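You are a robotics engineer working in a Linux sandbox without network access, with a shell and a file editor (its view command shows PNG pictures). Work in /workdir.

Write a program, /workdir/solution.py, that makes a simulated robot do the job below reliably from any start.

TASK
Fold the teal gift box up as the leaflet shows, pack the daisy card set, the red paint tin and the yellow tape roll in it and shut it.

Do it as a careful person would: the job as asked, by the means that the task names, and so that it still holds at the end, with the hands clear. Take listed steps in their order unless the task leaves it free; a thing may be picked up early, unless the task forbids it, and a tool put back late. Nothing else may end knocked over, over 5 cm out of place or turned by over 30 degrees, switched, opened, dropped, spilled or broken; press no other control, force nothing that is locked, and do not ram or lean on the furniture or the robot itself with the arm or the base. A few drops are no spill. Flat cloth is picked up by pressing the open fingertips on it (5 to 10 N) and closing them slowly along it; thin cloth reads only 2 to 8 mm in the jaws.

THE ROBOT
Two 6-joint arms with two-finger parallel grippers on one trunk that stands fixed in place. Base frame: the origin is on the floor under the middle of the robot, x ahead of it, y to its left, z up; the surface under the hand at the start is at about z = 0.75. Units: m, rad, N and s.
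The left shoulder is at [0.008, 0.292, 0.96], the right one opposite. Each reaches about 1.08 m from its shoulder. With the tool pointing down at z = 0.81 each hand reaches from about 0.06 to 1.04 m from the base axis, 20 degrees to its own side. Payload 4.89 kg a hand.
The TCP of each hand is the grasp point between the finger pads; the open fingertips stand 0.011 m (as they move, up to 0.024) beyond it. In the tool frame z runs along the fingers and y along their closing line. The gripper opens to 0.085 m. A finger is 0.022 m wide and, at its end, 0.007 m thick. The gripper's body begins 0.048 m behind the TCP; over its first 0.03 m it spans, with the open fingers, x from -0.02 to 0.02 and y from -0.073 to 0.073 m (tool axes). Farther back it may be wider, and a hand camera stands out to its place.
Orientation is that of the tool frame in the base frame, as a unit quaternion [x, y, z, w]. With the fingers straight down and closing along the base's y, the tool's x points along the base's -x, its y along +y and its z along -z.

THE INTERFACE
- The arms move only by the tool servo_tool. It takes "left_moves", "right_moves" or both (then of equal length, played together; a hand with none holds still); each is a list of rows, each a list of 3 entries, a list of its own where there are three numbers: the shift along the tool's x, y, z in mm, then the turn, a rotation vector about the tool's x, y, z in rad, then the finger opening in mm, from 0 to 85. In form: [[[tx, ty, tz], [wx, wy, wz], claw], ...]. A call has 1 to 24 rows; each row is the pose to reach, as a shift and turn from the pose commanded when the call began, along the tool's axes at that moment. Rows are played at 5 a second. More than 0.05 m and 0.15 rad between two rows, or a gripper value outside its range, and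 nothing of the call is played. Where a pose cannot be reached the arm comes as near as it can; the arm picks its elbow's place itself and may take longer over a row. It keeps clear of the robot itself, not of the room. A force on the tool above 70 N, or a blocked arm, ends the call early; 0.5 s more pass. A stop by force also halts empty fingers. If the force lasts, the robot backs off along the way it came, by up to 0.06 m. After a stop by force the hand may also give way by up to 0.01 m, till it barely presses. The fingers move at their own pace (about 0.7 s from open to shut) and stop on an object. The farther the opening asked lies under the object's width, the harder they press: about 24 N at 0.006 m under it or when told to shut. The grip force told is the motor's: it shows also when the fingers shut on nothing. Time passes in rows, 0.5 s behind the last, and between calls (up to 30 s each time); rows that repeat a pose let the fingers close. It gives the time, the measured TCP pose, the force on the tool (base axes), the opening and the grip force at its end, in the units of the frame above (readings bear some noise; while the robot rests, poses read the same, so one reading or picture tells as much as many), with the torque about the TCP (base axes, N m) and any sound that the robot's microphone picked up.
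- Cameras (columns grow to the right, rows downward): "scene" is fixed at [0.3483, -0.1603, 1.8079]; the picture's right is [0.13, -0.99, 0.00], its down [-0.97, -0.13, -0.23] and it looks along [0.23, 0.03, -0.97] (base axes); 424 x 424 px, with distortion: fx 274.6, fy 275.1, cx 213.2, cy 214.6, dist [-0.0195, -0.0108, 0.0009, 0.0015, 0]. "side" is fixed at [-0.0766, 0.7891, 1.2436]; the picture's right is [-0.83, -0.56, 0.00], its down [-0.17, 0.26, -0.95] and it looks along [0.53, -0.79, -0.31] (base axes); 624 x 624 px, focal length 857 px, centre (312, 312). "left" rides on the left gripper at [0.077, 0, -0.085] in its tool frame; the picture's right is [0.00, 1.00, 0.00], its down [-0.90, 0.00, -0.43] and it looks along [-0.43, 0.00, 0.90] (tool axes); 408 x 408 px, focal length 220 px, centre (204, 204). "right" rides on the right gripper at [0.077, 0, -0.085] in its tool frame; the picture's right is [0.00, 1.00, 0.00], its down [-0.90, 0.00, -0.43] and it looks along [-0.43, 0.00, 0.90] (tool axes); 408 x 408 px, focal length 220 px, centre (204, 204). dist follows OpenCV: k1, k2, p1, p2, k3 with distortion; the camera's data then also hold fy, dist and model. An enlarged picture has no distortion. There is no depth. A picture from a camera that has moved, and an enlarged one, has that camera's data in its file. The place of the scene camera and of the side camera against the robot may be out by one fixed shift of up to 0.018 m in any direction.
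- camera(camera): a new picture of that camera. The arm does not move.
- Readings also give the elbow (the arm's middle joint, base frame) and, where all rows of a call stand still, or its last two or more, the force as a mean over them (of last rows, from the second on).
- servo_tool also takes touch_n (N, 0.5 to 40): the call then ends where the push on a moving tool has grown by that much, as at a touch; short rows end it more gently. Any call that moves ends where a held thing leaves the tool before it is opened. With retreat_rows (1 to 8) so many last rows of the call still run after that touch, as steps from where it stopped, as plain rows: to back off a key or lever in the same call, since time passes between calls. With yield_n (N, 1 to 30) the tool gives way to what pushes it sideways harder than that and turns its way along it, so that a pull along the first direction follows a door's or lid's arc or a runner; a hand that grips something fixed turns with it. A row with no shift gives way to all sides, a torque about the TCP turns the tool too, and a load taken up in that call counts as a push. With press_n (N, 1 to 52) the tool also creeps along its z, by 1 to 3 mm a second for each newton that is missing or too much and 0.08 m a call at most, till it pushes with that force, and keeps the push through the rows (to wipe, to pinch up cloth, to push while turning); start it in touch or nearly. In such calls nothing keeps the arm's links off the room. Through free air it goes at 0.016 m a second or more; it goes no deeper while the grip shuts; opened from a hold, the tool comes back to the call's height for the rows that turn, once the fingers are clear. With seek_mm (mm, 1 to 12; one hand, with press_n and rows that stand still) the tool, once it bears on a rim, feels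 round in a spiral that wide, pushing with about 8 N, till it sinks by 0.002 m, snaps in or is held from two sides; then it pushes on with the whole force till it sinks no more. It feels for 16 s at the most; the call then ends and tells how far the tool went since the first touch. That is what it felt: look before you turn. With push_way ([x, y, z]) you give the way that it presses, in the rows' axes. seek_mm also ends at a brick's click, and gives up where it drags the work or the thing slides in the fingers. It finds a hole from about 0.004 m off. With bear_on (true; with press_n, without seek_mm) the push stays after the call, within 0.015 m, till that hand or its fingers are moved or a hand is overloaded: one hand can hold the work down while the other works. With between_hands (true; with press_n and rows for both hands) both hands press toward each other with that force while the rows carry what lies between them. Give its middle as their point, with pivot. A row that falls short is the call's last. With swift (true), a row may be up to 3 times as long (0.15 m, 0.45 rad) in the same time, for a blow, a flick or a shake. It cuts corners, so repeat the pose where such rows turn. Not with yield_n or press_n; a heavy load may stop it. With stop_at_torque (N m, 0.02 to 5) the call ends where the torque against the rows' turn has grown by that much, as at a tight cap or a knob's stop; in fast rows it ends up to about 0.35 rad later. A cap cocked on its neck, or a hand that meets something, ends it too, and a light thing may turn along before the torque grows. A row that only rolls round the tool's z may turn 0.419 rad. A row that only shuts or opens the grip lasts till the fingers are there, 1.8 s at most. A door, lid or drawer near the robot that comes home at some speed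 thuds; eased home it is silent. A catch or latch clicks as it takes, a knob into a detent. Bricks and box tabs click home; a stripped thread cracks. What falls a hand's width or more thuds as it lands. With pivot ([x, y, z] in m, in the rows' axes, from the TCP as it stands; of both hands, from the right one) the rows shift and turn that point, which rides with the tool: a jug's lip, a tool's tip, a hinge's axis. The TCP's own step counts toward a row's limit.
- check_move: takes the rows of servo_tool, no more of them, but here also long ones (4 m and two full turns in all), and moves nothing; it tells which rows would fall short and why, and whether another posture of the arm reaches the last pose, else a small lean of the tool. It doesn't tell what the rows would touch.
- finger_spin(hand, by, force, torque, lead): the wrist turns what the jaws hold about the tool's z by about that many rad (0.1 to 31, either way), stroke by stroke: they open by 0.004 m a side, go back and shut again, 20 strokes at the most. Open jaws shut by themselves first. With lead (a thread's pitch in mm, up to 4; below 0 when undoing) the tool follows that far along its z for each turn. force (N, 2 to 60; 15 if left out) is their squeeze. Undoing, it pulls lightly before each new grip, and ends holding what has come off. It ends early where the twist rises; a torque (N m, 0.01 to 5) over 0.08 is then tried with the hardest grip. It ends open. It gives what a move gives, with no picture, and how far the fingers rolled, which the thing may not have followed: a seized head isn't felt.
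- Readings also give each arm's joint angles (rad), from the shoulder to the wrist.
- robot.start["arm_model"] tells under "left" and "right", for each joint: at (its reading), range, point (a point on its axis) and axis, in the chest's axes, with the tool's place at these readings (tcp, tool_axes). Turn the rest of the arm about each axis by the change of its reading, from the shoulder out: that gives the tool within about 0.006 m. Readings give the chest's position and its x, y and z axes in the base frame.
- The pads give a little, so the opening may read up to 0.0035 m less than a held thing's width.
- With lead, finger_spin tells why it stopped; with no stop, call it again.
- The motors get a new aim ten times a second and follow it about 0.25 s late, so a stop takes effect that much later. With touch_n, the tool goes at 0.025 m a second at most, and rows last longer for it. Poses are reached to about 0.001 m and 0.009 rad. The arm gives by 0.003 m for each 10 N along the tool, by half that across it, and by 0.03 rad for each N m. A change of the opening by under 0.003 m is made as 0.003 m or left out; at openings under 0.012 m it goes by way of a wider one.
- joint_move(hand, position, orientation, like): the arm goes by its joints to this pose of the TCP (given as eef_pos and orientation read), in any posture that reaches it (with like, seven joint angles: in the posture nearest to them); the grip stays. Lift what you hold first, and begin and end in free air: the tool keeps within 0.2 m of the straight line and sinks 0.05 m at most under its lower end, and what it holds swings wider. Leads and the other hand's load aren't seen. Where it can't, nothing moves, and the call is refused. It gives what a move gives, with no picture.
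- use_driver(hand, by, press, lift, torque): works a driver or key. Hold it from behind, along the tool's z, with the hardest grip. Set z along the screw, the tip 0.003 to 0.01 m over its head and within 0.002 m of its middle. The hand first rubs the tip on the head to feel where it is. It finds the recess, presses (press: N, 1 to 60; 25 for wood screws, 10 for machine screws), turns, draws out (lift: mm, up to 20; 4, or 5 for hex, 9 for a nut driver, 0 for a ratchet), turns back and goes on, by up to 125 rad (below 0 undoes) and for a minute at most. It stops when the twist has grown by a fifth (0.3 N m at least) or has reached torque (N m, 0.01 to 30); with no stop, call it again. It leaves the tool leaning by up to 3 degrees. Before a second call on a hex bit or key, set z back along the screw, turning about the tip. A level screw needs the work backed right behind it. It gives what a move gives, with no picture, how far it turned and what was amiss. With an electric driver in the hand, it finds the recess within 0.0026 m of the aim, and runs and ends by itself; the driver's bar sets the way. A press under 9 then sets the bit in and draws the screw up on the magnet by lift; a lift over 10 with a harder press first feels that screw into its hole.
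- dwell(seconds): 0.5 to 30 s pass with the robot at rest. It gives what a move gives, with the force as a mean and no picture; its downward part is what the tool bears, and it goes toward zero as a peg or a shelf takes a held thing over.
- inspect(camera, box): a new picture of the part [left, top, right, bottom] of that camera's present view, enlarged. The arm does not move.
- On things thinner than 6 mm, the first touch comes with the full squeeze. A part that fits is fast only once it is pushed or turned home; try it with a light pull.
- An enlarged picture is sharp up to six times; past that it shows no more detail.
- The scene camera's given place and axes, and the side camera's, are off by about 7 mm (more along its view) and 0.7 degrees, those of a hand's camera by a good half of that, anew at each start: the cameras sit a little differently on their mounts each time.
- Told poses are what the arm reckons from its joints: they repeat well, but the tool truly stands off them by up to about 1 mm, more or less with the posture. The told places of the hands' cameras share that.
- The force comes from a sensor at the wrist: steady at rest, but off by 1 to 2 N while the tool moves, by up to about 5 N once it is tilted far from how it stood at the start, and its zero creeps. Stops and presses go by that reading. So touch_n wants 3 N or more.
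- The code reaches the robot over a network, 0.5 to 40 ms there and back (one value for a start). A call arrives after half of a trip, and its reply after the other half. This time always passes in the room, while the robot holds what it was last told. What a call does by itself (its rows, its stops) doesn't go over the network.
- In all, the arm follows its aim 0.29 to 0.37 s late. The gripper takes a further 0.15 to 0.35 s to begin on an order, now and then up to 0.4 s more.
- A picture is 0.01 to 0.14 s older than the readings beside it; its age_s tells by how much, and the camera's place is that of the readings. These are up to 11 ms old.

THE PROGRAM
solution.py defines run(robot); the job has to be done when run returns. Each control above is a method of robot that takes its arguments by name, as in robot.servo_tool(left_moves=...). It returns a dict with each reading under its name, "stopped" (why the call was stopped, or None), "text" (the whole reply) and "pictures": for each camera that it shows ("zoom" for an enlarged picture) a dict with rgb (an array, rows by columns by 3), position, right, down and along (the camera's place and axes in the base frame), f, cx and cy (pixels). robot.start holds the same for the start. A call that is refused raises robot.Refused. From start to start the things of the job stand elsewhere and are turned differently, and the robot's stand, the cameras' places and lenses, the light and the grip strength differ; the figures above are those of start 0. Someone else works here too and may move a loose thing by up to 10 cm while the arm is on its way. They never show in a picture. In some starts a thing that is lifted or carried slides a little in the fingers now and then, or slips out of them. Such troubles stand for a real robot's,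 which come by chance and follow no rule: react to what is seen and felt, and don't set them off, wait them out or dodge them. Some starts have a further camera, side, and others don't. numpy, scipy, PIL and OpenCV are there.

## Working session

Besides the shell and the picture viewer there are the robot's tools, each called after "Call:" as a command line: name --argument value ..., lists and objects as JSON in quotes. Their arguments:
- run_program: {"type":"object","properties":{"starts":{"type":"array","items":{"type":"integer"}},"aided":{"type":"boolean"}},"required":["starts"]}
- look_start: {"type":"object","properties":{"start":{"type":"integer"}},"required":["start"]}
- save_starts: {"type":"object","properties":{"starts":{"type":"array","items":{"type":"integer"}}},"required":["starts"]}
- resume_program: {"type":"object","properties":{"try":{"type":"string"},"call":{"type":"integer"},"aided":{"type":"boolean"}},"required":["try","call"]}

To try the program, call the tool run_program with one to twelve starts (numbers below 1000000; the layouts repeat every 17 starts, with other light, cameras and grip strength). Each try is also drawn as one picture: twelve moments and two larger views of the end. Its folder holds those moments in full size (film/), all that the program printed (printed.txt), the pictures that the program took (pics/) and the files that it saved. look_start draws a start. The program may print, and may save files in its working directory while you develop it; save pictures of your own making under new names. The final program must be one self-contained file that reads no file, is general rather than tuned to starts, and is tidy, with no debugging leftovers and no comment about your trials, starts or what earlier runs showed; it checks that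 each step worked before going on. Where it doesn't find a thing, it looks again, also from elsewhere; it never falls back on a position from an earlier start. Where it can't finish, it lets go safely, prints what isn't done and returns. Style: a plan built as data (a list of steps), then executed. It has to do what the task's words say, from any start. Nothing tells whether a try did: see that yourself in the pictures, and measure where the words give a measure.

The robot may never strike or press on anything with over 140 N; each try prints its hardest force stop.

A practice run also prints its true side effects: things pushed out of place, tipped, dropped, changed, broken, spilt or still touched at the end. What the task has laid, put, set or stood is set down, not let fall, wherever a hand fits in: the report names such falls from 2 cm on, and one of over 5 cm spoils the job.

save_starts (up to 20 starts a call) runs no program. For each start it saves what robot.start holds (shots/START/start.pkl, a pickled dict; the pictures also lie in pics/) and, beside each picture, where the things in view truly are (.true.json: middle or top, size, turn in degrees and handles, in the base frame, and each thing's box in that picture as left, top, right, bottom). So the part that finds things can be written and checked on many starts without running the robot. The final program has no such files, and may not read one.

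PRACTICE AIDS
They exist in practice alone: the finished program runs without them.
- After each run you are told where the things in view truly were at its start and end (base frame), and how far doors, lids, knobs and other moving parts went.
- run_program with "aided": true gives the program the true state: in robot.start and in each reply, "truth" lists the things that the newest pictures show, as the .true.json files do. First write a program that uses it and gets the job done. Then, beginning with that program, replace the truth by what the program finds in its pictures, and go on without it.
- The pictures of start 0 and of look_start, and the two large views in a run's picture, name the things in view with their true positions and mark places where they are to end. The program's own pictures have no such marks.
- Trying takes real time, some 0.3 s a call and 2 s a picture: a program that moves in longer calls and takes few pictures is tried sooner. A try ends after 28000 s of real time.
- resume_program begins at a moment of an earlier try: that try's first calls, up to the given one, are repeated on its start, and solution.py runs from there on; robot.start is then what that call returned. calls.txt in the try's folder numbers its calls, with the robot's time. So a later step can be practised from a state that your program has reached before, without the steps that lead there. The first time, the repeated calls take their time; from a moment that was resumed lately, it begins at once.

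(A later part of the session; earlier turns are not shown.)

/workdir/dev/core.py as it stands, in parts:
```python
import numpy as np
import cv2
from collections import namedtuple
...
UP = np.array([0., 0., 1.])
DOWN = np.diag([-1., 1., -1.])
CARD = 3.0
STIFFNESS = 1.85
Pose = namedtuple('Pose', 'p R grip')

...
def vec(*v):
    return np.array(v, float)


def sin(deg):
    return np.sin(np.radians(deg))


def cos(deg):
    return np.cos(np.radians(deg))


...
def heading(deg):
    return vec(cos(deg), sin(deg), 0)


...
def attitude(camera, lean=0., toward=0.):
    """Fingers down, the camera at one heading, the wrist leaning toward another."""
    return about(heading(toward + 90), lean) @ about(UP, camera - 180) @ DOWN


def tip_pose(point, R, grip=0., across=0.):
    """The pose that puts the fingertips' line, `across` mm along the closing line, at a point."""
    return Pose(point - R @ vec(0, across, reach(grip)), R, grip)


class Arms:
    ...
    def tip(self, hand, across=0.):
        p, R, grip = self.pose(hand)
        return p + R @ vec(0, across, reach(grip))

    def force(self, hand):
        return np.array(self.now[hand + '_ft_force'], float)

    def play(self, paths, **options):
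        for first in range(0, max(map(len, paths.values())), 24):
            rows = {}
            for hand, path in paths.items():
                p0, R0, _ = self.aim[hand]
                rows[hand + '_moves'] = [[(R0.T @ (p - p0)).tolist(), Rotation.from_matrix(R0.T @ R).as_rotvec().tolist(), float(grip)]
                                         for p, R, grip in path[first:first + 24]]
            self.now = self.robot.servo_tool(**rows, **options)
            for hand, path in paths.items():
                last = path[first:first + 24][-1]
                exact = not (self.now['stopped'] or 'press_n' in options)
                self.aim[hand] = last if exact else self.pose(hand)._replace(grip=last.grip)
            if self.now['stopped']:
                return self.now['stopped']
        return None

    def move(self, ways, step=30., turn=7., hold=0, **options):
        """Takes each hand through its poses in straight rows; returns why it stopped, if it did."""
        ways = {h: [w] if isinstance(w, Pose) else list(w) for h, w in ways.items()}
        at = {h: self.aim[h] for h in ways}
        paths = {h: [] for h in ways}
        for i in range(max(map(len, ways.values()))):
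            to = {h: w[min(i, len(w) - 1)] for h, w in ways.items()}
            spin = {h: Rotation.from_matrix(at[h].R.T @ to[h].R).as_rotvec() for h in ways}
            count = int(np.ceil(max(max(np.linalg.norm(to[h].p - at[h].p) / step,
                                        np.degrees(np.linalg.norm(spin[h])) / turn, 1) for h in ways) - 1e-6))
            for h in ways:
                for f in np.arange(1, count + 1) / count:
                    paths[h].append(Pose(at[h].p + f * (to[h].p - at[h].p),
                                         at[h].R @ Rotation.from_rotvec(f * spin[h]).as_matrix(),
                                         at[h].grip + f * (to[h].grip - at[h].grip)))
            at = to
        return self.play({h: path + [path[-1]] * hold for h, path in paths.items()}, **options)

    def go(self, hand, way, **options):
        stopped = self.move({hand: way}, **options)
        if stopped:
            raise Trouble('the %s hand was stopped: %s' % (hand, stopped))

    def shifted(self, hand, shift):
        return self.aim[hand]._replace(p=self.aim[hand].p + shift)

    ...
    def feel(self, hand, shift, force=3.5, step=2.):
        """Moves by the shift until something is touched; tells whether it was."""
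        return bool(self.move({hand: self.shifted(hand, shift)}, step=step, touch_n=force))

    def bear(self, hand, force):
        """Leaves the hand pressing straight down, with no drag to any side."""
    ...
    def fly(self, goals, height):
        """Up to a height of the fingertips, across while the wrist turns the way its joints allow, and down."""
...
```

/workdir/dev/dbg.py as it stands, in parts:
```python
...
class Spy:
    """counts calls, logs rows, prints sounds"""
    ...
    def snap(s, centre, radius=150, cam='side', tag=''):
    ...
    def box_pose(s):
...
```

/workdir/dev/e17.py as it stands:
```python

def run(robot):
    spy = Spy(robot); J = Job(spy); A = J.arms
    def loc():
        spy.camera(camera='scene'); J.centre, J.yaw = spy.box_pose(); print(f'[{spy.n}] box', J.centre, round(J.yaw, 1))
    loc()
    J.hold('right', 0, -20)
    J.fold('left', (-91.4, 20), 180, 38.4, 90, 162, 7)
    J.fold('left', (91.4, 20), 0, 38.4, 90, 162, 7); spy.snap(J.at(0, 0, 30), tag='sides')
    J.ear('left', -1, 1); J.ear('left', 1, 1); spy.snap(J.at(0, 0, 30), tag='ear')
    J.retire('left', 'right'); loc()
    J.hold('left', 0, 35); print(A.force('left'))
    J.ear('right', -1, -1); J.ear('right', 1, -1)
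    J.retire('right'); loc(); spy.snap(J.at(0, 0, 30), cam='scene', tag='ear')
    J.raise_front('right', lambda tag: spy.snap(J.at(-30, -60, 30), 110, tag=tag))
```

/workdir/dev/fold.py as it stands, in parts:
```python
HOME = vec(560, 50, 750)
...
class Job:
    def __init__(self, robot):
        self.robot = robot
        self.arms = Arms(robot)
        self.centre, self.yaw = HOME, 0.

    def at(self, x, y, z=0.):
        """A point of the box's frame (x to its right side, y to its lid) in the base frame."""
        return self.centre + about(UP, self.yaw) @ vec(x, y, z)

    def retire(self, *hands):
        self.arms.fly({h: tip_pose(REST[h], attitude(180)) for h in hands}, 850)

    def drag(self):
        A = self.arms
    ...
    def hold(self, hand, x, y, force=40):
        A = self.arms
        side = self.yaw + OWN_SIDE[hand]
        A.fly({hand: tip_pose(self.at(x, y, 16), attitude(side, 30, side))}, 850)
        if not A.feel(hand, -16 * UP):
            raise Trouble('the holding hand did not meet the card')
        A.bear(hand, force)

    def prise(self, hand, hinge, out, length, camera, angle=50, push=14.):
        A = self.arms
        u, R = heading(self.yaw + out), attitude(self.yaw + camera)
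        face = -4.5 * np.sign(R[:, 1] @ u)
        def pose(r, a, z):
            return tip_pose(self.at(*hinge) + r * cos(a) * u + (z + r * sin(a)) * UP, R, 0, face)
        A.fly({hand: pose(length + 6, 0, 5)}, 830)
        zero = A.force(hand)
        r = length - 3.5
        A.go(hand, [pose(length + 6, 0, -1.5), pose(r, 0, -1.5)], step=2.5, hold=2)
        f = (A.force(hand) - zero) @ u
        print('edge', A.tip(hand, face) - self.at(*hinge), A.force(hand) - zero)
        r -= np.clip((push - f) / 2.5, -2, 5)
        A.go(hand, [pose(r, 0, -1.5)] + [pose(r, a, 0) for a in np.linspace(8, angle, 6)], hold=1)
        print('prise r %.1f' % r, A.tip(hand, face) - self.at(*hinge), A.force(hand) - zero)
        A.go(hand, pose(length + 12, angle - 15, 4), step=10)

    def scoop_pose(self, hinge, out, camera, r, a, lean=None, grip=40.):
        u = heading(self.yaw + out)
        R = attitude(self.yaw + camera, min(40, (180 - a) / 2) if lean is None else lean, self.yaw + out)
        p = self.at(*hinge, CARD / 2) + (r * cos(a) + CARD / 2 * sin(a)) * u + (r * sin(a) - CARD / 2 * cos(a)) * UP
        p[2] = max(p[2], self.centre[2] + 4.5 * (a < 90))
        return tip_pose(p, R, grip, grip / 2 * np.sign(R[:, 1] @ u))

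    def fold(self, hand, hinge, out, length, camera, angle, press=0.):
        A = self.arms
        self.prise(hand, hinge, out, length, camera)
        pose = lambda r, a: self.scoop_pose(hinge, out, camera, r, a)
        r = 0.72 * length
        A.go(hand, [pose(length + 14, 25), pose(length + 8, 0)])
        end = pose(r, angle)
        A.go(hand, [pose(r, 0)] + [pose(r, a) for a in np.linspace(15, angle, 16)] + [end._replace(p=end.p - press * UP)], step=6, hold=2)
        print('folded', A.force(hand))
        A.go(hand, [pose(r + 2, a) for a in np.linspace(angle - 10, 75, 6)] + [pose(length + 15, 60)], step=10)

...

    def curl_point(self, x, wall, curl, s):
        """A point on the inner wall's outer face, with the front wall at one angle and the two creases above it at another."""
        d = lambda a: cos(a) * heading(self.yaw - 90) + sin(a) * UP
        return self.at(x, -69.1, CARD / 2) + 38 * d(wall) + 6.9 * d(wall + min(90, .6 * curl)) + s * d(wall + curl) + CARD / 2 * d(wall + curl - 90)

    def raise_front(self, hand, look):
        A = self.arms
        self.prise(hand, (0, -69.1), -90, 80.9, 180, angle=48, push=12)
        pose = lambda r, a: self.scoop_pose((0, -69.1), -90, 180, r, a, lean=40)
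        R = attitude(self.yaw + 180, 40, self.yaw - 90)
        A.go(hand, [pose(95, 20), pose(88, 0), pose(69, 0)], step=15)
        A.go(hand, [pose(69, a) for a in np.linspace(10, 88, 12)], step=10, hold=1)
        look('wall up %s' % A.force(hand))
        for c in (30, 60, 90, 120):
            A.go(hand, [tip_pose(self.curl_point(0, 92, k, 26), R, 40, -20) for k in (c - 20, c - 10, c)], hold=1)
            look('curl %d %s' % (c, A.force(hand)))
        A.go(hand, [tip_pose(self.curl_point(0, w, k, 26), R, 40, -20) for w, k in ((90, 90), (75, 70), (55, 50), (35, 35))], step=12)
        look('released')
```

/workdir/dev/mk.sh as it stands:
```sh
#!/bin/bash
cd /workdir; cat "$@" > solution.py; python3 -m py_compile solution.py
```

```bash
cd /workdir; f(){ cut -c1-240 $1 | sed 's/q\[[^]]*\]//g' | sed -n "$2"; }; f runs/024_start9/log.txt '/^5[2-6] /p'; echo; f runs/020_start9/log.txt '1,5p'; echo; f runs/019_start9/log.txt '/^\(19\|20\|22\) /p'; sed -n 91,92p runs/024_start9/calls.txt
```

```text
52 servo_tool t=199.6 [557.5  97.4 778.3] F[ 2.5 -2.6 39.5] w0.0  | [ 553.9 -109.9  779.1] F[-0.6  0.7  0.2] w0.0 
53 servo_tool t=202.0 [557.4  97.5 778.3] F[ 2.5 -0.8 39.7] w0.0  | [ 554.2 -104.1  773.7] F[ -1.2 -12.5   3.9] w0.0 
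54 servo_tool t=204.2 [557.3  97.8 778.3] F[ 2.2 -0.5 39.7] w0.0  | [554.8 -75.  832.3] F[0.1 0.1 0.3] w0.0 
55 servo_tool t=205.5 [557.3  97.8 778.3] F[ 2.2 -0.4 40.1] w0.0  | [ 554.7 -101.1  829.6] F[-0.3  0.3 -0.3] w0.0 
56 servo_tool t=208.1 [557.3  97.8 778.3] F[ 2.3 -1.2 39.2] w0.0  | [554.3 -87.2 786.2] F[-0.1 -3.9  2.4] w39.7 

2 servo_tool t=203.5 [563.1  97.3 778.2] F[ 1.3 -2.2 39.8] w0.0  | [ 557.  -110.1  778.7] F[-0.3 -0.1  1.2] w0.0 
3 servo_tool t=205.9 [563.1  97.4 778.2] F[ 1.6 -1.1 38.8] w0.0  | [ 558.2 -104.3  773.8] F[ -2.  -11.1   6.2] w0.0 
4 servo_tool t=208.2 [563.1  97.8 778.2] F[ 1.5 -1.3 38.7] w0.0  | [558.4 -75.  828.6] F[ 0.  -0.2 -0.2] w0.0 
5 servo_tool t=209.4 [563.1  97.8 778.2] F[ 1.6 -1.4 39. ] w0.0  | [ 557.5 -101.8  827.7] F[-0.1  0.4  0.6] w0.0 
6 servo_tool t=212.0 [563.1  97.8 778.2] F[ 1.6 -1.5 39.1] w0.0  | [557.6 -87.6 784.5] F[-0.5 -3.  -1.9] w40.3 

19 servo_tool t=218.4 [563.1  98.7 778.4] F[ 1.4  0.5 38.8] w0.0  | [ 557.2 -109.5  773.7] F[-2.5  0.2  6.4] w0.0 
20 servo_tool t=220.7 [563.1  98.7 778.4] F[ 1.3  1.  39.1] w0.0  | [ 558.  -103.9  773.9] F[-0.6 -9.5  5.9] w0.0 
22 servo_tool t=222.5 [563.1  98.8 778.4] F[ 1.5  1.  38.8] w0.0  | [558.3 -84.3 822.1] F[ 0.  -5.9  1.9] w0.0 
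91 197.0 s inspect
92 199.6 s servo_tool
```

```bash
cd /workdir; cat > dev/e18.py <<'E'

def run(robot):
    spy = Spy(robot); J = Job(spy); A = J.arms; A.bearing.add('left')
    spy.camera(camera='scene'); J.centre, J.yaw = spy.box_pose(); print(J.centre, J.yaw)
    hand = 'right'; u = heading(J.yaw - 90); h0 = A.tip('left')
    def pose(r, z, lean, x=0):
        R = attitude(J.yaw + 180, lean, J.yaw - 90)
        return tip_pose(J.at(x, -69.1) + (A.tip('left') - h0) * vec(1, 1, 0) + r * u + z * UP, R, 0, 4.5 * (1 if lean <= 0 else -1)) if lean <= 0 else \
            tip_pose(J.at(x, -69.1) + (A.tip('left') - h0) * vec(1, 1, 0) + (r + 9) * u + z * UP, R, 0, -4.5)
    A.fly({hand: pose(87, 5, 0)}, 830)
    zero = A.force(hand)
    for lean in (0, -6, 6):
        for depth in (2.5, 5):
            out = []
            for step in (12, 12, 2, 2):
                r = 80.9 - depth
                A.go(hand, [pose(87, 5, lean), pose(87, -1.5, lean), pose(r, -1.5, lean)], step=3, hold=2)
                f0 = A.force(hand) - zero
                A.go(hand, pose(r - .7, 10.5, lean), step=step + .1, hold=1)
                f1 = A.force(hand) - zero
                out.append('%.0f,%.0f>%.0f,%.0f' % (-f0[1], f0[2], -f1[1], f1[2]))
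                A.go(hand, [pose(87, 10.5, lean), pose(87, 6, lean), pose(72, 6, lean), pose(72, 0, lean), pose(72, 6, lean), pose(87, 6, lean)], step=12)
            print(lean, depth, out)
    spy.snap(J.at(0, -120, 10), 60, tag='end')
E
dev/mk.sh dev/core.py dev/dbg.py dev/fold.py dev/e18.py
```

```text
(no output)
```

Call:
resume_program --try "024_start9" --call 91 --aided true

```text
start 9: the program ran to its end; ended at 351 s after 76 calls; force stops 0; side effects: gift box is still touched; picture: runs/025_start9/film.png
truly, at the start (base frame, m): teal gift box middle [0.614, -0.215, 0.751], turned -87.0 degrees; daisy card set middle [0.406, -0.076, 0.759], turned -8.0 degrees; teal gift box inside top [0.616, -0.215, 0.753], turned -87.0 degrees; red paint tin middle [0.681, 0.016, 0.76], turned 17.0 degrees; yellow tape roll middle [0.62, -0.418, 0.759], turned 82.0 degrees; teal gift box right front ear middle [0.531, -0.331, 0.751], turned to 0.0 degrees (shut 90.0, open 0.0); teal gift box right side middle [0.621, -0.326, 0.751], turned to 0.0 degrees (shut 90.0, open 0.0); teal gift box right back ear middle [0.708, -0.32, 0.751], turned to 0.0 degrees (shut 90.0, open 0.0); teal gift box front wall middle [0.526, -0.221, 0.751], turned to -0.0 degrees (shut 90.0, open 0.0); teal gift box wall top middle [0.504, -0.222, 0.751], turned to -0.0 degrees (shut 90.0, open 0.0); teal gift box inner wall middle [0.482, -0.223, 0.751], turned to 0.0 degrees (shut 90.0, open 0.0); teal gift box left side middle [0.607, -0.105, 0.751], turned to 0.0 degrees (shut 90.0, open 0.0); teal gift box left front ear middle [0.518, -0.111, 0.751], turned to 0.0 degrees (shut 90.0, open 0.0); leaflet middle [0.84, -0.6, 0.883], turned -101.0 degrees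; teal gift box left back ear middle [0.695, -0.1, 0.751], turned to 0.0 degrees (shut 90.0, open 0.0); teal gift box back wall middle [0.702, -0.21, 0.751], turned to -0.0 degrees (shut 90.0, open 0.0)
truly, at the end (base frame, m): teal gift box middle [0.557, 0.052, 0.751], turned -1.0 degrees; daisy card set middle [0.398, 0.52, 0.759], turned 0.0 degrees; teal gift box inside top [0.557, 0.053, 0.753], turned -1.0 degrees; red paint tin middle [0.701, 0.52, 0.76], turned 0.0 degrees; yellow tape roll middle [0.62, -0.418, 0.759], turned 82.0 degrees; teal gift box inner wall middle [0.555, -0.081, 0.752], turned to 0.0 degrees (shut 90.0, open 0.0); teal gift box back wall middle [0.558, 0.14, 0.751], turned to 0.0 degrees (shut 90.0, open 0.0); teal gift box wall top middle [0.556, -0.059, 0.752], turned to -0.0 degrees (shut 90.0, open 0.0); teal gift box front wall middle [0.556, -0.037, 0.752], turned to -0.0 degrees (shut 90.0, open 0.0); teal gift box left back ear middle [0.481, 0.124, 0.776], turned to 75.8 degrees (shut 90.0, open 0.0); teal gift box right back ear middle [0.634, 0.122, 0.776], turned to 76.4 degrees (shut 90.0, open 0.0); teal gift box left side middle [0.46, 0.053, 0.77], turned to 72.5 degrees (shut 90.0, open 0.0); teal gift box right side middle [0.654, 0.051, 0.77], turned to 73.6 degrees (shut 90.0, open 0.0); teal gift box left front ear middle [0.481, -0.018, 0.776], turned to 77.8 degrees (shut 90.0, open 0.0); teal gift box right front ear middle [0.631, -0.021, 0.776], turned to 74.7 degrees (shut 90.0, open 0.0); teal gift box lid middle [0.559, 0.223, 0.752], turned to -0.0 degrees (shut 90.0, open 0.0)
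truly, parts that move: teal gift box right front ear turns from 90 (shut) to 0 (open) degrees: 0 at the start, -27.1 to 146.3 on the way, 74.7 at the end; teal gift box right side turns from 90 (shut) to 0 (open) degrees: 0 at the start, 0 to 146.4 on the way, 73.6 at the end; teal gift box right back ear turns from 90 (shut) to 0 (open) degrees: 0 at the start, -27.1 to 149.6 on the way, 76.4 at the end; teal gift box front wall turns from 90 (shut) to 0 (open) degrees: -0 at the start, -0 to 4.3 on the way, -0 at the end; teal gift box wall top turns from 90 (shut) to 0 (open) degrees: -0 at the start, -0.1 to 6.1 on the way, -0 at the end; teal gift box inner wall turns from 90 (shut) to 0 (open) degrees: 0 at the start, 0 to 5.9 on the way, 0 at the end; teal gift box left side turns from 90 (shut) to 0 (open) degrees: 0 at the start, 0 to 151.3 on the way, 72.5 at the end; teal gift box left front ear turns from 90 (shut) to 0 (open) degrees: 0 at the start, -43.4 to 152.4 on the way, 77.8 at the end
[557.2  49.8 750. ] -0.8996587283379338
0 2.5 ['10,4>10,-0', '10,3>10,0', '10,4>9,0', '10,4>9,0']
0 5 ['16,4>15,1', '15,3>15,1', '16,4>14,1', '16,4>14,1']
-6 2.5 ['10,3>9,0', '11,4>10,0', '11,3>10,-1', '9,3>9,-0']
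-6 5 ['15,4>14,1', '14,4>14,1', '14,5>13,0', '15,4>12,0']
6 2.5 ['4,6>1,-1', '5,6>1,-1', '4,5>0,-0', '4,5>1,-0']
6 5 ['5,6>1,-0', '5,6>1,-1', '5,6>2,-0', '5,6>1,-1']
[76] end: LBE=76 LFE=78 LS=72 RBE=76 RFE=75 RS=74 box[0.557, 0.052, 0.751] -1.0 t0
```

```bash
cd /workdir
python3 - <<'E'
s=open('dev/fold.py').read()
s=s.replace("angle=50, push=14.):","angle=50, push=15.):")
s=s.replace("[pose(r, a, 0) for a in np.linspace(8, angle, 6)]","[pose(r - min(a / 20, 1), a, 0) for a in np.linspace(8, angle, 6)]")
s=s.replace("angle=48, push=12)","angle=48)")
a=s.index("    def fold("); b=s.index("    def curl_point(")
s=s[:a]+'''    def fold(self, hand, hinge, out, length, camera, angle):
        A = self.arms
        self.prise(hand, hinge, out, length, camera)
        pose = lambda r, a: self.scoop_pose(hinge, out, camera, r, a)
        r = length - 6
        A.go(hand, [pose(length + 14, 25), pose(length + 8, 0)])
        A.go(hand, [pose(r, 0)] + [pose(r + max(0, a - 140) / 20, a) for a in np.linspace(15, angle, 18)], step=8, hold=2)
        print('folded', A.force(hand))
        A.go(hand, [pose(r, a) for a in np.linspace(angle - 15, 75, 6)] + [pose(length + 15, 60)], step=12)

    def ear(self, hand, side, end, angle=162, first=-55):
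        A = self.arms
        t, inward = end * heading(self.yaw + 90), -side * heading(self.yaw)
        R = attitude(self.yaw + 90 * end)
        root = self.at(91.4 * side, 65.7 * end, 15)
        def pose(a, gap=0., grip=None):
            off = max(11 * abs(sin(a)) + max(4.5 * cos(a), 0), 7 * abs(sin(a)) + 11.5 * cos(a)) + CARD / 2 + gap
            along, deep = 27 * cos(a) + off * sin(a), 27 * sin(a) - off * cos(a)
            grip = grip or (deep + 1 if a > 110 else 31)
            return tip_pose(root + along * t + (deep - grip / 2) * inward, R, grip)
        start = pose(first, 5)
        A.fly({hand: start._replace(p=start.p + 45 * UP)}, 830)
        A.go(hand, start, step=15)
        A.go(hand, [pose(a) for a in np.linspace(first, angle, 19)], step=10, hold=3)
        print('ear', A.force(hand), A.pose(hand).grip)
        back = pose(65, 4, 40)
        A.go(hand, [pose(a, 0, 40) for a in (135, 110, 85)] + [back, back._replace(p=back.p + 45 * UP)], step=20)

'''+s[b:]
s=s.replace("min(40, (180 - a) / 2) if lean is None","np.clip((180 - a) / 2, 8, 40) if lean is None")
open('dev/fold.py','w').write(s)
s=open('dev/e17.py').read().replace("162, 7)","176)")
open('dev/e17.py','w').write(s)
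E
dev/mk.sh dev/core.py dev/dbg.py dev/fold.py dev/e17.py
```

```text
(no output)
```

Call:
resume_program --try "015_start9" --call 40 --aided true

```text
start 9: the program crashed; ended at 190 s after 45 calls; force stops 0; side effects: gift box is still touched; gift box right side is still touched; gift box right front ear is still touched; picture: runs/026_start9/film.png
truly, at the start (base frame, m): teal gift box middle [0.614, -0.215, 0.751], turned -87.0 degrees; daisy card set middle [0.406, -0.076, 0.759], turned -8.0 degrees; teal gift box inside top [0.616, -0.215, 0.753], turned -87.0 degrees; red paint tin middle [0.681, 0.016, 0.76], turned 17.0 degrees; yellow tape roll middle [0.62, -0.418, 0.759], turned 82.0 degrees; teal gift box right front ear middle [0.531, -0.331, 0.751], turned to 0.0 degrees (shut 90.0, open 0.0); teal gift box right side middle [0.621, -0.326, 0.751], turned to 0.0 degrees (shut 90.0, open 0.0); teal gift box right back ear middle [0.708, -0.32, 0.751], turned to 0.0 degrees (shut 90.0, open 0.0); teal gift box front wall middle [0.526, -0.221, 0.751], turned to -0.0 degrees (shut 90.0, open 0.0); teal gift box wall top middle [0.504, -0.222, 0.751], turned to -0.0 degrees (shut 90.0, open 0.0); teal gift box inner wall middle [0.482, -0.223, 0.751], turned to 0.0 degrees (shut 90.0, open 0.0); teal gift box left side middle [0.607, -0.105, 0.751], turned to 0.0 degrees (shut 90.0, open 0.0); teal gift box left front ear middle [0.518, -0.111, 0.751], turned to 0.0 degrees (shut 90.0, open 0.0); leaflet middle [0.84, -0.6, 0.883], turned -101.0 degrees; teal gift box left back ear middle [0.695, -0.1, 0.751], turned to 0.0 degrees (shut 90.0, open 0.0); teal gift box back wall middle [0.702, -0.21, 0.751], turned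 to -0.0 degrees (shut 90.0, open 0.0)
truly, at the end (base frame, m): teal gift box middle [0.558, 0.044, 0.751], turned 8.0 degrees; daisy card set middle [0.398, 0.52, 0.759], turned 0.0 degrees; teal gift box inside top [0.558, 0.046, 0.753], turned 8.0 degrees; red paint tin middle [0.701, 0.52, 0.76], turned 0.0 degrees; yellow tape roll middle [0.62, -0.418, 0.759], turned 82.0 degrees; teal gift box right front ear middle [0.648, 0.013, 0.77], turned to 163.8 degrees (shut 90.0, open 0.0); teal gift box right side middle [0.648, 0.056, 0.771], turned to 91.6 degrees (shut 90.0, open 0.0); teal gift box back wall middle [0.546, 0.131, 0.751], turned to 0.0 degrees (shut 90.0, open 0.0); teal gift box right back ear middle [0.618, 0.119, 0.77], turned to 88.0 degrees (shut 90.0, open 0.0); teal gift box left back ear middle [0.473, 0.11, 0.772], turned to 58.1 degrees (shut 90.0, open 0.0); teal gift box front wall middle [0.57, -0.043, 0.752], turned to 0.1 degrees (shut 90.0, open 0.0); teal gift box left side middle [0.465, 0.031, 0.771], turned to 83.1 degrees (shut 90.0, open 0.0); teal gift box wall top middle [0.573, -0.066, 0.752], turned to -0.0 degrees (shut 90.0, open 0.0); teal gift box lid middle [0.535, 0.214, 0.752], turned to -0.0 degrees (shut 90.0, open 0.0); teal gift box inner wall middle [0.576, -0.087, 0.752], turned to 0.0 degrees (shut 90.0, open 0.0); teal gift box left front ear middle [0.497, -0.032, 0.773], turned to 86.0 degrees (shut 90.0, open 0.0)
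truly, parts that move: teal gift box right front ear turns from 90 (shut) to 0 (open) degrees: 0 at the start, -34.6 to 163.8 on the way, 163.8 at the end; teal gift box right side turns from 90 (shut) to 0 (open) degrees: 0 at the start, 0 to 149.1 on the way, 91.6 at the end; teal gift box right back ear turns from 90 (shut) to 0 (open) degrees: 0 at the start, -34.5 to 165 on the way, 88 at the end; teal gift box front wall turns from 90 (shut) to 0 (open) degrees: -0 at the start, -0 to 0.1 on the way, 0.1 at the end; teal gift box wall top turns from 90 (shut) to 0 (open) degrees: -0 at the start, -0 to -0 on the way, -0 at the end; teal gift box inner wall turns from 90 (shut) to 0 (open) degrees: 0 at the start, 0 to 0 on the way, 0 at the end; teal gift box left side turns from 90 (shut) to 0 (open) degrees: 0 at the start, 0 to 160 on the way, 83.1 at the end; teal gift box left front ear turns from 90 (shut) to 0 (open) degrees: 0 at the start, -76.1 to 162.6 on the way, 86 at the end
[1] box [560.8  50.6 750. ] -0.9
edge [-38.9   0.5   0.1] [-8.9  0.8  3.2]
prise r 32.5 [-26.2   0.6  26. ] [-14.9   1.4   6.9]
folded [-8.1  0.6 15.7]
edge [38.1 -0.4  0.2] [11.9 -0.9  0.8]
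prise r 33.7 [24.   0.4 28.1] [10.1  0.6  3.7]
folded [ 8.5  2.  21.9]
[21] sides: LBE=-36 LFE=-36 LS=83 RBE=-20 RFE=-20 RS=77 box[0.56, 0.05, 0.751] -1.0 t0
ear [-11.3  23.    4.1] 15.100000000000001
ear [-0.3  0.5  0.5] 14.5
[30] ear: LBE=58 LFE=-36 LS=83 RBE=88 RFE=-20 RS=77 box[0.563, 0.04, 0.751] 8.0 t0
[34] box [558.6  43.6 750. ] 7.9
[ 3.8 -2.5 39.2]
ear [-0.1 -0.1 -0.1] 14.5
   [45] TEXT stopped in row 22 (right hand): the held thing left the tool; the commanded pose is now the measured one
Traceback (most recent call last):
  File "solution.py", line 362, in run
    J.ear('right', -1, -1); J.ear('right', 1, -1)
                            ~~~~~^^^^^^^^^^^^^^^^
  File "solution.py", line 327, in ear
    A.go(hand, [pose(a) for a in np.linspace(first, angle, 19)], step=10, hold=3)
    ~~~~^^^^^^^^^^^^^^^^^^^^^^^^^^^^^^^^^^^^^^^^^^^^^^^^^^^^^^^^^^^^^^^^^^^^^^^^^
  File "solution.py", line 113, in go
    raise Trouble('the %s hand was stopped: %s' % (hand, stopped))
<run_path>.Trouble: the right hand was stopped: stopped in row 22 (right hand): the held thing left the tool; the commanded pose is now the measured one
```

```bash
cd /workdir
python3 - <<'E'
s=open('dev/core.py').read()
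a=s.index("    def play("); b=s.index("    def move(")
s=s[:a]+'''    def play(self, paths, carrying=False, **options):
        first = 0
        while first < max(map(len, paths.values())):
            rows = {}
            for hand, path in paths.items():
                p0, R0, _ = self.aim[hand]
                rows[hand + '_moves'] = [[(R0.T @ (p - p0)).tolist(), Rotation.from_matrix(R0.T @ R).as_rotvec().tolist(), float(grip)]
                                         for p, R, grip in path[first:first + 24]]
            self.now = self.robot.servo_tool(**rows, **options)
            stopped = self.now['stopped']
            row = re.search(r'row (\\d+)', stopped or '')
            played = int(row.group(1)) if row else 24
            for hand, path in paths.items():
                last = path[first:first + played][-1]
                exact = not (stopped or 'press_n' in options)
                self.aim[hand] = last if exact else self.pose(hand)._replace(grip=last.grip)
            if stopped and (carrying or 'left the tool' not in stopped):
                return stopped
            first += max(1, played - 1) if stopped else played
        return None

'''+s[b:]
s=s.replace("import numpy as np\n","import re\nimport numpy as np\n")
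open('dev/core.py','w').write(s)
s=open('dev/fold.py').read()
s=s.replace("""        self.centre, self.yaw = HOME, 0.
""","""        self.centre, self.yaw = HOME, 0.
        self.anchor = {}

    def follow(self):
        \"\"\"The box creeps together with the finger that holds it down.\"\"\"
        for hand in self.arms.bearing & set(self.anchor):
            tip = self.arms.tip(hand)
            self.centre = self.centre + (tip - self.anchor[hand]) * vec(1, 1, 0)
            self.anchor[hand] = tip
""")
s=s.replace("        A.bear(hand, force)\n","        A.bear(hand, force)\n        self.anchor[hand] = A.tip(hand)\n")
s=s.replace("        A.go(hand, pose(length + 12, angle - 15, 4), step=10)\n","        A.go(hand, pose(length + 12, angle - 15, 4), step=10)\n        self.follow()\n")
s=s.replace("""        A.go(hand, [pose(r, 0)] + [pose(r + max(0, a - 140) / 20, a) for a in np.linspace(15, angle, 18)], step=8, hold=2)
""","""        way = [pose(r, 0)] + [pose(r + max(0, a - 130) / 15, a) for a in np.linspace(15, angle, 18)]
        A.go(hand, way + [way[-1]._replace(p=way[-1].p - 7 * UP)], step=8, hold=2)
""")
s=s.replace("+ [pose(length + 15, 60)], step=12)\n","+ [pose(length + 15, 60)], step=12)\n        self.follow()\n")
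s=s.replace("grip = grip or (deep + 1 if a > 110 else 31)","grip = grip or deep + 1")
s=s.replace("start = pose(first, 5)","start = pose(first, 5, 45)")
s=s.replace("[pose(a) for a in np.linspace(first, angle, 19)], step=10, hold=3)","[pose(a, 0, 45) for a in np.linspace(first, 115, 13)] + [pose(115)] * 2 + [pose(a) for a in np.linspace(125, angle, 5)], step=10, hold=3)")
s=s.replace("back = pose(65, 4, 40)","back = pose(70, 4, 45)").replace("[pose(a, 0, 40) for a in (135, 110, 85)]","[pose(angle, 0, 45)] + [pose(a, 0, 45) for a in (135, 110, 85)]")
open('dev/fold.py','w').write(s)
s=open('dev/e17.py').read().replace("print(f'[{spy.n}] box', J.centre, round(J.yaw, 1))","print(f'[{spy.n}] box', J.centre, round(J.yaw, 1)); J.follow(); J.centre, J.yaw = spy.box_pose()").replace("tag='sides')","tag='sides'); print(J.centre, spy.box_pose())")
open('dev/e17.py','w').write(s)
E
dev/mk.sh dev/core.py dev/dbg.py dev/fold.py dev/e17.py
```

```text
(no output)
```

Call:
resume_program --try "015_start9" --call 40 --aided true

```text
start 9: the program ran to its end; ended at 223 s after 67 calls; force stops 0; side effects: gift box is still touched; picture: runs/027_start9/film.png
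truly, at the start (base frame, m): teal gift box middle [0.614, -0.215, 0.751], turned -87.0 degrees; daisy card set middle [0.406, -0.076, 0.759], turned -8.0 degrees; teal gift box inside top [0.616, -0.215, 0.753], turned -87.0 degrees; red paint tin middle [0.681, 0.016, 0.76], turned 17.0 degrees; yellow tape roll middle [0.62, -0.418, 0.759], turned 82.0 degrees; teal gift box right front ear middle [0.531, -0.331, 0.751], turned to 0.0 degrees (shut 90.0, open 0.0); teal gift box right side middle [0.621, -0.326, 0.751], turned to 0.0 degrees (shut 90.0, open 0.0); teal gift box right back ear middle [0.708, -0.32, 0.751], turned to 0.0 degrees (shut 90.0, open 0.0); teal gift box front wall middle [0.526, -0.221, 0.751], turned to -0.0 degrees (shut 90.0, open 0.0); teal gift box wall top middle [0.504, -0.222, 0.751], turned to -0.0 degrees (shut 90.0, open 0.0); teal gift box inner wall middle [0.482, -0.223, 0.751], turned to 0.0 degrees (shut 90.0, open 0.0); teal gift box left side middle [0.607, -0.105, 0.751], turned to 0.0 degrees (shut 90.0, open 0.0); teal gift box left front ear middle [0.518, -0.111, 0.751], turned to 0.0 degrees (shut 90.0, open 0.0); leaflet middle [0.84, -0.6, 0.883], turned -101.0 degrees; teal gift box left back ear middle [0.695, -0.1, 0.751], turned to 0.0 degrees (shut 90.0, open 0.0); teal gift box back wall middle [0.702, -0.21, 0.751], turned to -0.0 degrees (shut 90.0, open 0.0)
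truly, at the end (base frame, m): teal gift box middle [0.556, 0.052, 0.751], turned -1.0 degrees; daisy card set middle [0.398, 0.52, 0.759], turned 0.0 degrees; teal gift box inside top [0.556, 0.053, 0.753], turned -1.0 degrees; red paint tin middle [0.701, 0.52, 0.76], turned 0.0 degrees; yellow tape roll middle [0.62, -0.418, 0.759], turned 82.0 degrees; teal gift box inner wall middle [0.555, -0.047, 0.805], turned to 1.5 degrees (shut 90.0, open 0.0); teal gift box back wall middle [0.558, 0.14, 0.752], turned to 0.1 degrees (shut 90.0, open 0.0); teal gift box wall top middle [0.555, -0.044, 0.783], turned to 32.7 degrees (shut 90.0, open 0.0); teal gift box right back ear middle [0.63, 0.116, 0.773], turned to 90.7 degrees (shut 90.0, open 0.0); teal gift box front wall middle [0.555, -0.03, 0.766], turned to 47.6 degrees (shut 90.0, open 0.0); teal gift box left back ear middle [0.482, 0.119, 0.775], turned to 87.6 degrees (shut 90.0, open 0.0); teal gift box left front ear middle [0.482, -0.014, 0.775], turned to 88.6 degrees (shut 90.0, open 0.0); teal gift box right front ear middle [0.626, -0.015, 0.773], turned to 90.4 degrees (shut 90.0, open 0.0); teal gift box right side middle [0.65, 0.051, 0.771], turned to 82.7 degrees (shut 90.0, open 0.0); teal gift box left side middle [0.46, 0.053, 0.77], turned to 76.2 degrees (shut 90.0, open 0.0); teal gift box lid middle [0.559, 0.223, 0.752], turned to -0.1 degrees (shut 90.0, open 0.0)
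truly, parts that move: teal gift box right front ear turns from 90 (shut) to 0 (open) degrees: 0 at the start, -78.9 to 166.1 on the way, 90.4 at the end; teal gift box right side turns from 90 (shut) to 0 (open) degrees: 0 at the start, 0 to 160.9 on the way, 82.7 at the end; teal gift box right back ear turns from 90 (shut) to 0 (open) degrees: 0 at the start, -78.9 to 169.4 on the way, 90.7 at the end; teal gift box front wall turns from 90 (shut) to 0 (open) degrees: -0 at the start, -0 to 88.8 on the way, 47.6 at the end; teal gift box wall top turns from 90 (shut) to 0 (open) degrees: -0 at the start, -0 to 61.1 on the way, 32.7 at the end; teal gift box inner wall turns from 90 (shut) to 0 (open) degrees: 0 at the start, -1.4 to 12.2 on the way, 1.5 at the end; teal gift box left side turns from 90 (shut) to 0 (open) degrees: 0 at the start, 0 to 161.5 on the way, 76.2 at the end; teal gift box left front ear turns from 90 (shut) to 0 (open) degrees: 0 at the start, -78.9 to 164.8 on the way, 88.6 at the end
[1] box [560.8  50.6 750. ] -0.9
edge [-38.5   0.3  -0. ] [-9.5 -1.3  3. ]
prise r 32.7 [-26.4   0.4  25.7] [-15.3   2.1   6.7]
folded [-12.    1.9  31.1]
edge [38.2 -0.8  0.1] [11.5 -0.4  1.2]
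prise r 33.5 [24.3  0.2 27.6] [10.8  1.3  3.9]
folded [10.7  1.7 21.9]
[21] sides: LBE=-38 LFE=-38 LS=84 RBE=-38 RFE=-38 RS=85 box[0.559, 0.05, 0.751] -1.0 t0
[559.5  50.3 750. ] (array([559.4,  50.4, 750. ]), np.float64(-0.7469694281062923))
ear [-2.  -0.2  0.5] 12.8
   [28] TEXT stopped in row 22 (left hand): the held thing left the tool; the commanded pose is now the measured one
ear [ 0.2  1.2 -0.6] 13.899999999999999
[31] ear: LBE=88 LFE=-38 LS=82 RBE=91 RFE=-38 RS=81 box[0.559, 0.05, 0.751] -1.0 t0
[35] box [557.  50. 750.] -0.8
[ 2.6 -1.7 41.9]
ear [-0.6 -1.7  0.2] 12.8
ear [ 3.2  0.  -0.3] 11.9
[49] box [556.4  50.2 750. ] -1.1
[50] ear: LBE=88 LFE=89 LS=74 RBE=91 RFE=90 RS=82 box[0.556, 0.05, 0.751] -1.0 t0
edge [ -2.2 -81.   -0.2] [ -1.1 -11.3   4.5]
prise r 75.9 [ -1.7 -49.8  56.5] [-1.2  0.1 -1.2]
[57] wall up [-1.8 -4.9  1.1]: FW=50 IW=12 LBE=88 LFE=89 LS=74 RBE=91 RFE=90 RS=82 WT=54 box[0.556, 0.052, 0.751] -1.0 t0
[59] curl 30 [ 0.  -3.1  2.2]: FW=67 IW=11 LBE=88 LFE=89 LS=74 RBE=91 RFE=90 RS=82 WT=54 box[0.556, 0.052, 0.751] -1.0 t0
[61] curl 60 [ 0.2 -2.5  1.7]: FW=79 IW=11 LBE=88 LFE=90 LS=74 RBE=91 RFE=90 RS=82 WT=60 box[0.556, 0.052, 0.751] -1.0 t0
[63] curl 90 [-0.6 -2.1  3.2]: FW=89 IW=10 LBE=88 LFE=106 LS=76 RBE=91 RFE=95 RS=82 WT=60 box[0.556, 0.052, 0.751] -1.0 t0
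[65] curl 120 [-0.9 -1.4  3.8]: FW=89 IW=10 LBE=88 LFE=106 LS=76 RBE=91 RFE=95 RS=83 WT=61 box[0.556, 0.052, 0.751] -1.0 t0
[67] released: FW=48 IW=2 LBE=88 LFE=89 LS=76 RBE=91 RFE=90 RS=83 WT=33 box[0.556, 0.052, 0.751] -1.0 t0
```

```bash
cd /workdir
python3 - <<'E'
s=open('dev/fold.py').read()
a=s.index("    def curl_point(")
s=s[:a]+'''    def raise_front(self, hand, look):
        A = self.arms
        self.prise(hand, (0, -69.1), -90, 80.9, 180, angle=40, push=13)
        look('prised')
        def pose(y, z, lean):
            return tip_pose(self.at(0, -69.1 + y, z), attitude(self.yaw + 180, lean, self.yaw - 90), 50, -25)
        A.go(hand, [pose(-95, 30, 45), pose(-88, 6, 45), pose(-55, 6, 45)], step=15)
        A.go(hand, [pose(-52 * cos(a), 2 + 52 * sin(a), 45 - a / 9) for a in np.linspace(10, 90, 9)], step=10, hold=1)
        look('wall up %s' % A.force(hand))
        for y, z in ((16, 53), (24, 44), (26, 34), (24, 25)):
            A.go(hand, pose(y, z, 35), step=5, hold=1)
            look('curl %d %s' % (z, A.force(hand)))
        A.go(hand, [pose(y, z, 35) for y, z in ((24, 46), (10, 58), (-25, 56), (-50, 45))], step=12)
        look('released')

    def roll_front(self, hand, look):
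        A = self.arms
        def pose(y, z, lean, grip=None):
            grip = grip or (y + 2) / cos(lean)
            return tip_pose(self.at(0, -69.1 + y, z), attitude(self.yaw + 180, lean, self.yaw - 90), grip, grip / 2)
        A.go(hand, [A.shifted(hand, -45 * heading(self.yaw + 90)), pose(-55, 52, 30, 40)], step=15)
        A.go(hand, [pose(y, z, 30, 40) for y, z in ((-25, 54), (0, 55), (16, 53), (25, 44))] + [pose(27, 38, 30)], step=8, hold=1)
        look('level %s' % A.force(hand))
        A.go(hand, [pose(26.5, 29, 22), pose(23, 23, 15), pose(19, 19, 10)], step=3, hold=1)
        look('down %s %.1f' % (A.force(hand), A.pose(hand).grip))
        A.go(hand, [pose(14, 17, 5), pose(11, 15, 2)], step=2, hold=2)
        look('near %s %.1f' % (A.force(hand), A.pose(hand).grip))
        A.go(hand, [pose(7.5, 12, 0), pose(7.5, 8, 0)], step=2, hold=4)
        look('pinched %s %.1f' % (A.force(hand), A.pose(hand).grip))
'''
s=s.replace("angle=162, first","angle=153, first")
open('dev/fold.py','w').write(s)
E
cat > dev/e19.py <<'E'

def run(robot):
    spy = Spy(robot); J = Job(spy); A = J.arms; A.bearing.add('left'); J.anchor['left'] = A.tip('left')
    spy.camera(camera='scene'); J.centre, J.yaw = spy.box_pose(); print(J.centre, J.yaw)
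    look = lambda tag: spy.snap(J.at(-30, -60, 30), 110, tag=tag)
    J.raise_front('right', look); J.follow()
    J.roll_front('right', look)
    A.grip('right', 40); look('open')
    A.go('right', A.shifted('right', 60 * UP)); look('up')
    spy.camera(camera='right')
E
dev/mk.sh dev/core.py dev/dbg.py dev/fold.py dev/e19.py
```

```text
(no output)
```

Call:
resume_program --try "027_start9" --call 90 --aided true

```text
start 9: the program ran to its end; ended at 236 s after 34 calls; force stops 0; side effects: gift box is still touched; picture: runs/028_start9/film.png
truly, at the start (base frame, m): teal gift box middle [0.614, -0.215, 0.751], turned -87.0 degrees; daisy card set middle [0.406, -0.076, 0.759], turned -8.0 degrees; teal gift box inside top [0.616, -0.215, 0.753], turned -87.0 degrees; red paint tin middle [0.681, 0.016, 0.76], turned 17.0 degrees; yellow tape roll middle [0.62, -0.418, 0.759], turned 82.0 degrees; teal gift box right front ear middle [0.531, -0.331, 0.751], turned to 0.0 degrees (shut 90.0, open 0.0); teal gift box right side middle [0.621, -0.326, 0.751], turned to 0.0 degrees (shut 90.0, open 0.0); teal gift box right back ear middle [0.708, -0.32, 0.751], turned to 0.0 degrees (shut 90.0, open 0.0); teal gift box front wall middle [0.526, -0.221, 0.751], turned to -0.0 degrees (shut 90.0, open 0.0); teal gift box wall top middle [0.504, -0.222, 0.751], turned to -0.0 degrees (shut 90.0, open 0.0); teal gift box inner wall middle [0.482, -0.223, 0.751], turned to 0.0 degrees (shut 90.0, open 0.0); teal gift box left side middle [0.607, -0.105, 0.751], turned to 0.0 degrees (shut 90.0, open 0.0); teal gift box left front ear middle [0.518, -0.111, 0.751], turned to 0.0 degrees (shut 90.0, open 0.0); leaflet middle [0.84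, -0.6, 0.883], turned -101.0 degrees; teal gift box left back ear middle [0.695, -0.1, 0.751], turned to 0.0 degrees (shut 90.0, open 0.0); teal gift box back wall middle [0.702, -0.21, 0.751], turned to -0.0 degrees (shut 90.0, open 0.0)
truly, at the end (base frame, m): teal gift box middle [0.556, 0.05, 0.751], turned -1.0 degrees; daisy card set middle [0.398, 0.52, 0.759], turned 0.0 degrees; teal gift box inside top [0.556, 0.052, 0.753], turned -1.0 degrees; red paint tin middle [0.701, 0.52, 0.76], turned 0.0 degrees; yellow tape roll middle [0.62, -0.418, 0.759], turned 82.0 degrees; teal gift box back wall middle [0.558, 0.139, 0.751], turned to 0.0 degrees (shut 90.0, open 0.0); teal gift box right back ear middle [0.63, 0.115, 0.773], turned to 90.7 degrees (shut 90.0, open 0.0); teal gift box left back ear middle [0.481, 0.118, 0.776], turned to 87.6 degrees (shut 90.0, open 0.0); teal gift box front wall middle [0.555, -0.038, 0.752], turned to 1.9 degrees (shut 90.0, open 0.0); teal gift box right front ear middle [0.626, -0.016, 0.773], turned to 90.4 degrees (shut 90.0, open 0.0); teal gift box wall top middle [0.554, -0.06, 0.753], turned to 1.4 degrees (shut 90.0, open 0.0); teal gift box left front ear middle [0.481, -0.015, 0.776], turned to 88.6 degrees (shut 90.0, open 0.0); teal gift box right side middle [0.65, 0.049, 0.771], turned to 82.5 degrees (shut 90.0, open 0.0); teal gift box left side middle [0.459, 0.052, 0.77], turned to 73.8 degrees (shut 90.0, open 0.0); teal gift box inner wall middle [0.554, -0.082, 0.754], turned to -1.3 degrees (shut 90.0, open 0.0); teal gift box lid middle [0.559, 0.222, 0.752], turned to -0.0 degrees (shut 90.0, open 0.0)
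truly, parts that move: teal gift box right front ear turns from 90 (shut) to 0 (open) degrees: 0 at the start, -78.9 to 166.1 on the way, 90.4 at the end; teal gift box right side turns from 90 (shut) to 0 (open) degrees: 0 at the start, 0 to 160.9 on the way, 82.5 at the end; teal gift box right back ear turns from 90 (shut) to 0 (open) degrees: 0 at the start, -78.9 to 169.4 on the way, 90.7 at the end; teal gift box front wall turns from 90 (shut) to 0 (open) degrees: -0 at the start, -0 to 1.9 on the way, 1.9 at the end; teal gift box wall top turns from 90 (shut) to 0 (open) degrees: -0 at the start, -0 to 1.4 on the way, 1.4 at the end; teal gift box inner wall turns from 90 (shut) to 0 (open) degrees: 0 at the start, -1.3 to 0 on the way, -1.3 at the end; teal gift box left side turns from 90 (shut) to 0 (open) degrees: 0 at the start, 0 to 161.5 on the way, 73.8 at the end; teal gift box left front ear turns from 90 (shut) to 0 (open) degrees: 0 at the start, -78.9 to 164.8 on the way, 88.6 at the end
[556.4  50.2 750. ] -1.0503703908733808
edge [ -1.1 -81.4  -0.1] [ -1.  -10.2   2.5]
prise r 76.3 [ -0.7 -57.5  48.7] [-0.8  0.  -1.3]
[7] prised: FW=2 IW=-1 LBE=88 LFE=89 LS=74 RBE=91 RFE=90 RS=82 WT=1 box[0.556, 0.05, 0.751] -1.0 t0
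[10] wall up [-0.2 -1.8 -0.8]: FW=2 IW=-1 LBE=88 LFE=89 LS=74 RBE=91 RFE=90 RS=82 WT=1 box[0.556, 0.05, 0.751] -1.0 t0
[12] curl 53 [-0.1 -2.1 -0.9]: FW=2 IW=-1 LBE=88 LFE=89 LS=74 RBE=91 RFE=90 RS=82 WT=1 box[0.556, 0.05, 0.751] -1.0 t0
[14] curl 44 [-0.2 -1.5 -0.8]: FW=2 IW=-1 LBE=88 LFE=89 LS=74 RBE=91 RFE=90 RS=82 WT=1 box[0.556, 0.05, 0.751] -1.0 t0
[16] curl 34 [ 0.3 -0.6 -1.1]: FW=2 IW=-1 LBE=88 LFE=89 LS=74 RBE=91 RFE=90 RS=82 WT=1 box[0.556, 0.05, 0.751] -1.0 t0
[18] curl 25 [-0.2 -1.1 -0.6]: FW=2 IW=-1 LBE=88 LFE=89 LS=74 RBE=91 RFE=90 RS=82 WT=1 box[0.556, 0.05, 0.751] -1.0 t0
[20] released: FW=2 IW=-1 LBE=88 LFE=89 LS=74 RBE=91 RFE=90 RS=82 WT=1 box[0.556, 0.05, 0.751] -1.0 t0
[23] level [-1.  -1.5 -1. ]: FW=2 IW=-1 LBE=88 LFE=89 LS=74 RBE=91 RFE=90 RS=82 WT=1 box[0.556, 0.05, 0.751] -1.0 t0
[25] down [-0.6  0.1  0.8] 21.5: FW=2 IW=-1 LBE=88 LFE=89 LS=74 RBE=91 RFE=90 RS=82 WT=1 box[0.556, 0.05, 0.751] -1.0 t0
[27] near [-0.4 -0.2  0.8] 12.8: FW=2 IW=-1 LBE=88 LFE=89 LS=74 RBE=91 RFE=90 RS=82 WT=1 box[0.556, 0.05, 0.751] -1.0 t0
[29] pinched [-0.1  0.3  1.3] 9.6: FW=2 IW=-1 LBE=88 LFE=89 LS=74 RBE=91 RFE=90 RS=82 WT=1 box[0.556, 0.05, 0.751] -1.0 t0
[31] open: FW=2 IW=-1 LBE=88 LFE=89 LS=74 RBE=91 RFE=90 RS=82 WT=1 box[0.556, 0.05, 0.751] -1.0 t0
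[33] up: FW=2 IW=-1 LBE=88 LFE=89 LS=74 RBE=91 RFE=90 RS=82 WT=1 box[0.556, 0.05, 0.751] -1.0 t0
```

```bash
cd /workdir
python3 - <<'E'
s=open('dev/fold.py').read()
a=s.index("    def prise("); b=s.index("    def scoop_pose")
s=s[:a]+'''    def prise(self, hand, hinge, out, length, camera, angle=48, depth=6.):
        """Lifts a flat flap by friction on its cut edge, far enough that it stays off the table."""
        A = self.arms
        u, R = heading(self.yaw + out), attitude(self.yaw + camera)
        face = -PAD * np.sign(R[:, 1] @ u)
        def pose(r, a, z):
            return tip_pose(self.at(*hinge) + r * cos(a) * u + (z + r * sin(a)) * UP, R, 0, face)
        A.fly({hand: pose(length + 12, 0, 5)}, 830)
        zero = A.force(hand)
        for attempt in range(6):
            A.go(hand, [pose(length + 12, 0, 5), pose(length + 7, 0, -.7)], step=8)
            if not A.feel(hand, -15 * u, force=5):
                print('no edge')
                break
            edge = (A.tip(hand, face) - self.at(*hinge)) @ u - max((A.force(hand) - zero) @ u, 0) / 2.7 * -1
            print('edge %.1f' % edge, A.force(hand) - zero)
            def lifted(a, z):
                p = pose(length - depth - min(a / 20, 1), a, z)
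                return p._replace(p=p.p + (edge - length) * u)
            A.go(hand, [lifted(0, -1.5)] * 3 + [lifted(a, 0) for a in np.linspace(8, angle, 6)], hold=1)
            held = np.linalg.norm(A.force(hand) - zero)
            print('held %.1f' % held)
            A.go(hand, pose(length + 14, angle - 20, 4), step=12)
            self.follow()
            if held > 3.5:
                break

'''+s[b:]
s=s.replace("angle=40, push=13)","angle=42, depth=4)")
open('dev/fold.py','w').write(s)
s=open('dev/core.py').read().replace("CARD = 3.0\n","CARD = 3.0\nPAD = 4.5\n");open('dev/core.py','w').write(s)
E
dev/mk.sh dev/core.py dev/dbg.py dev/fold.py dev/e19.py
```

```text
(no output)
```

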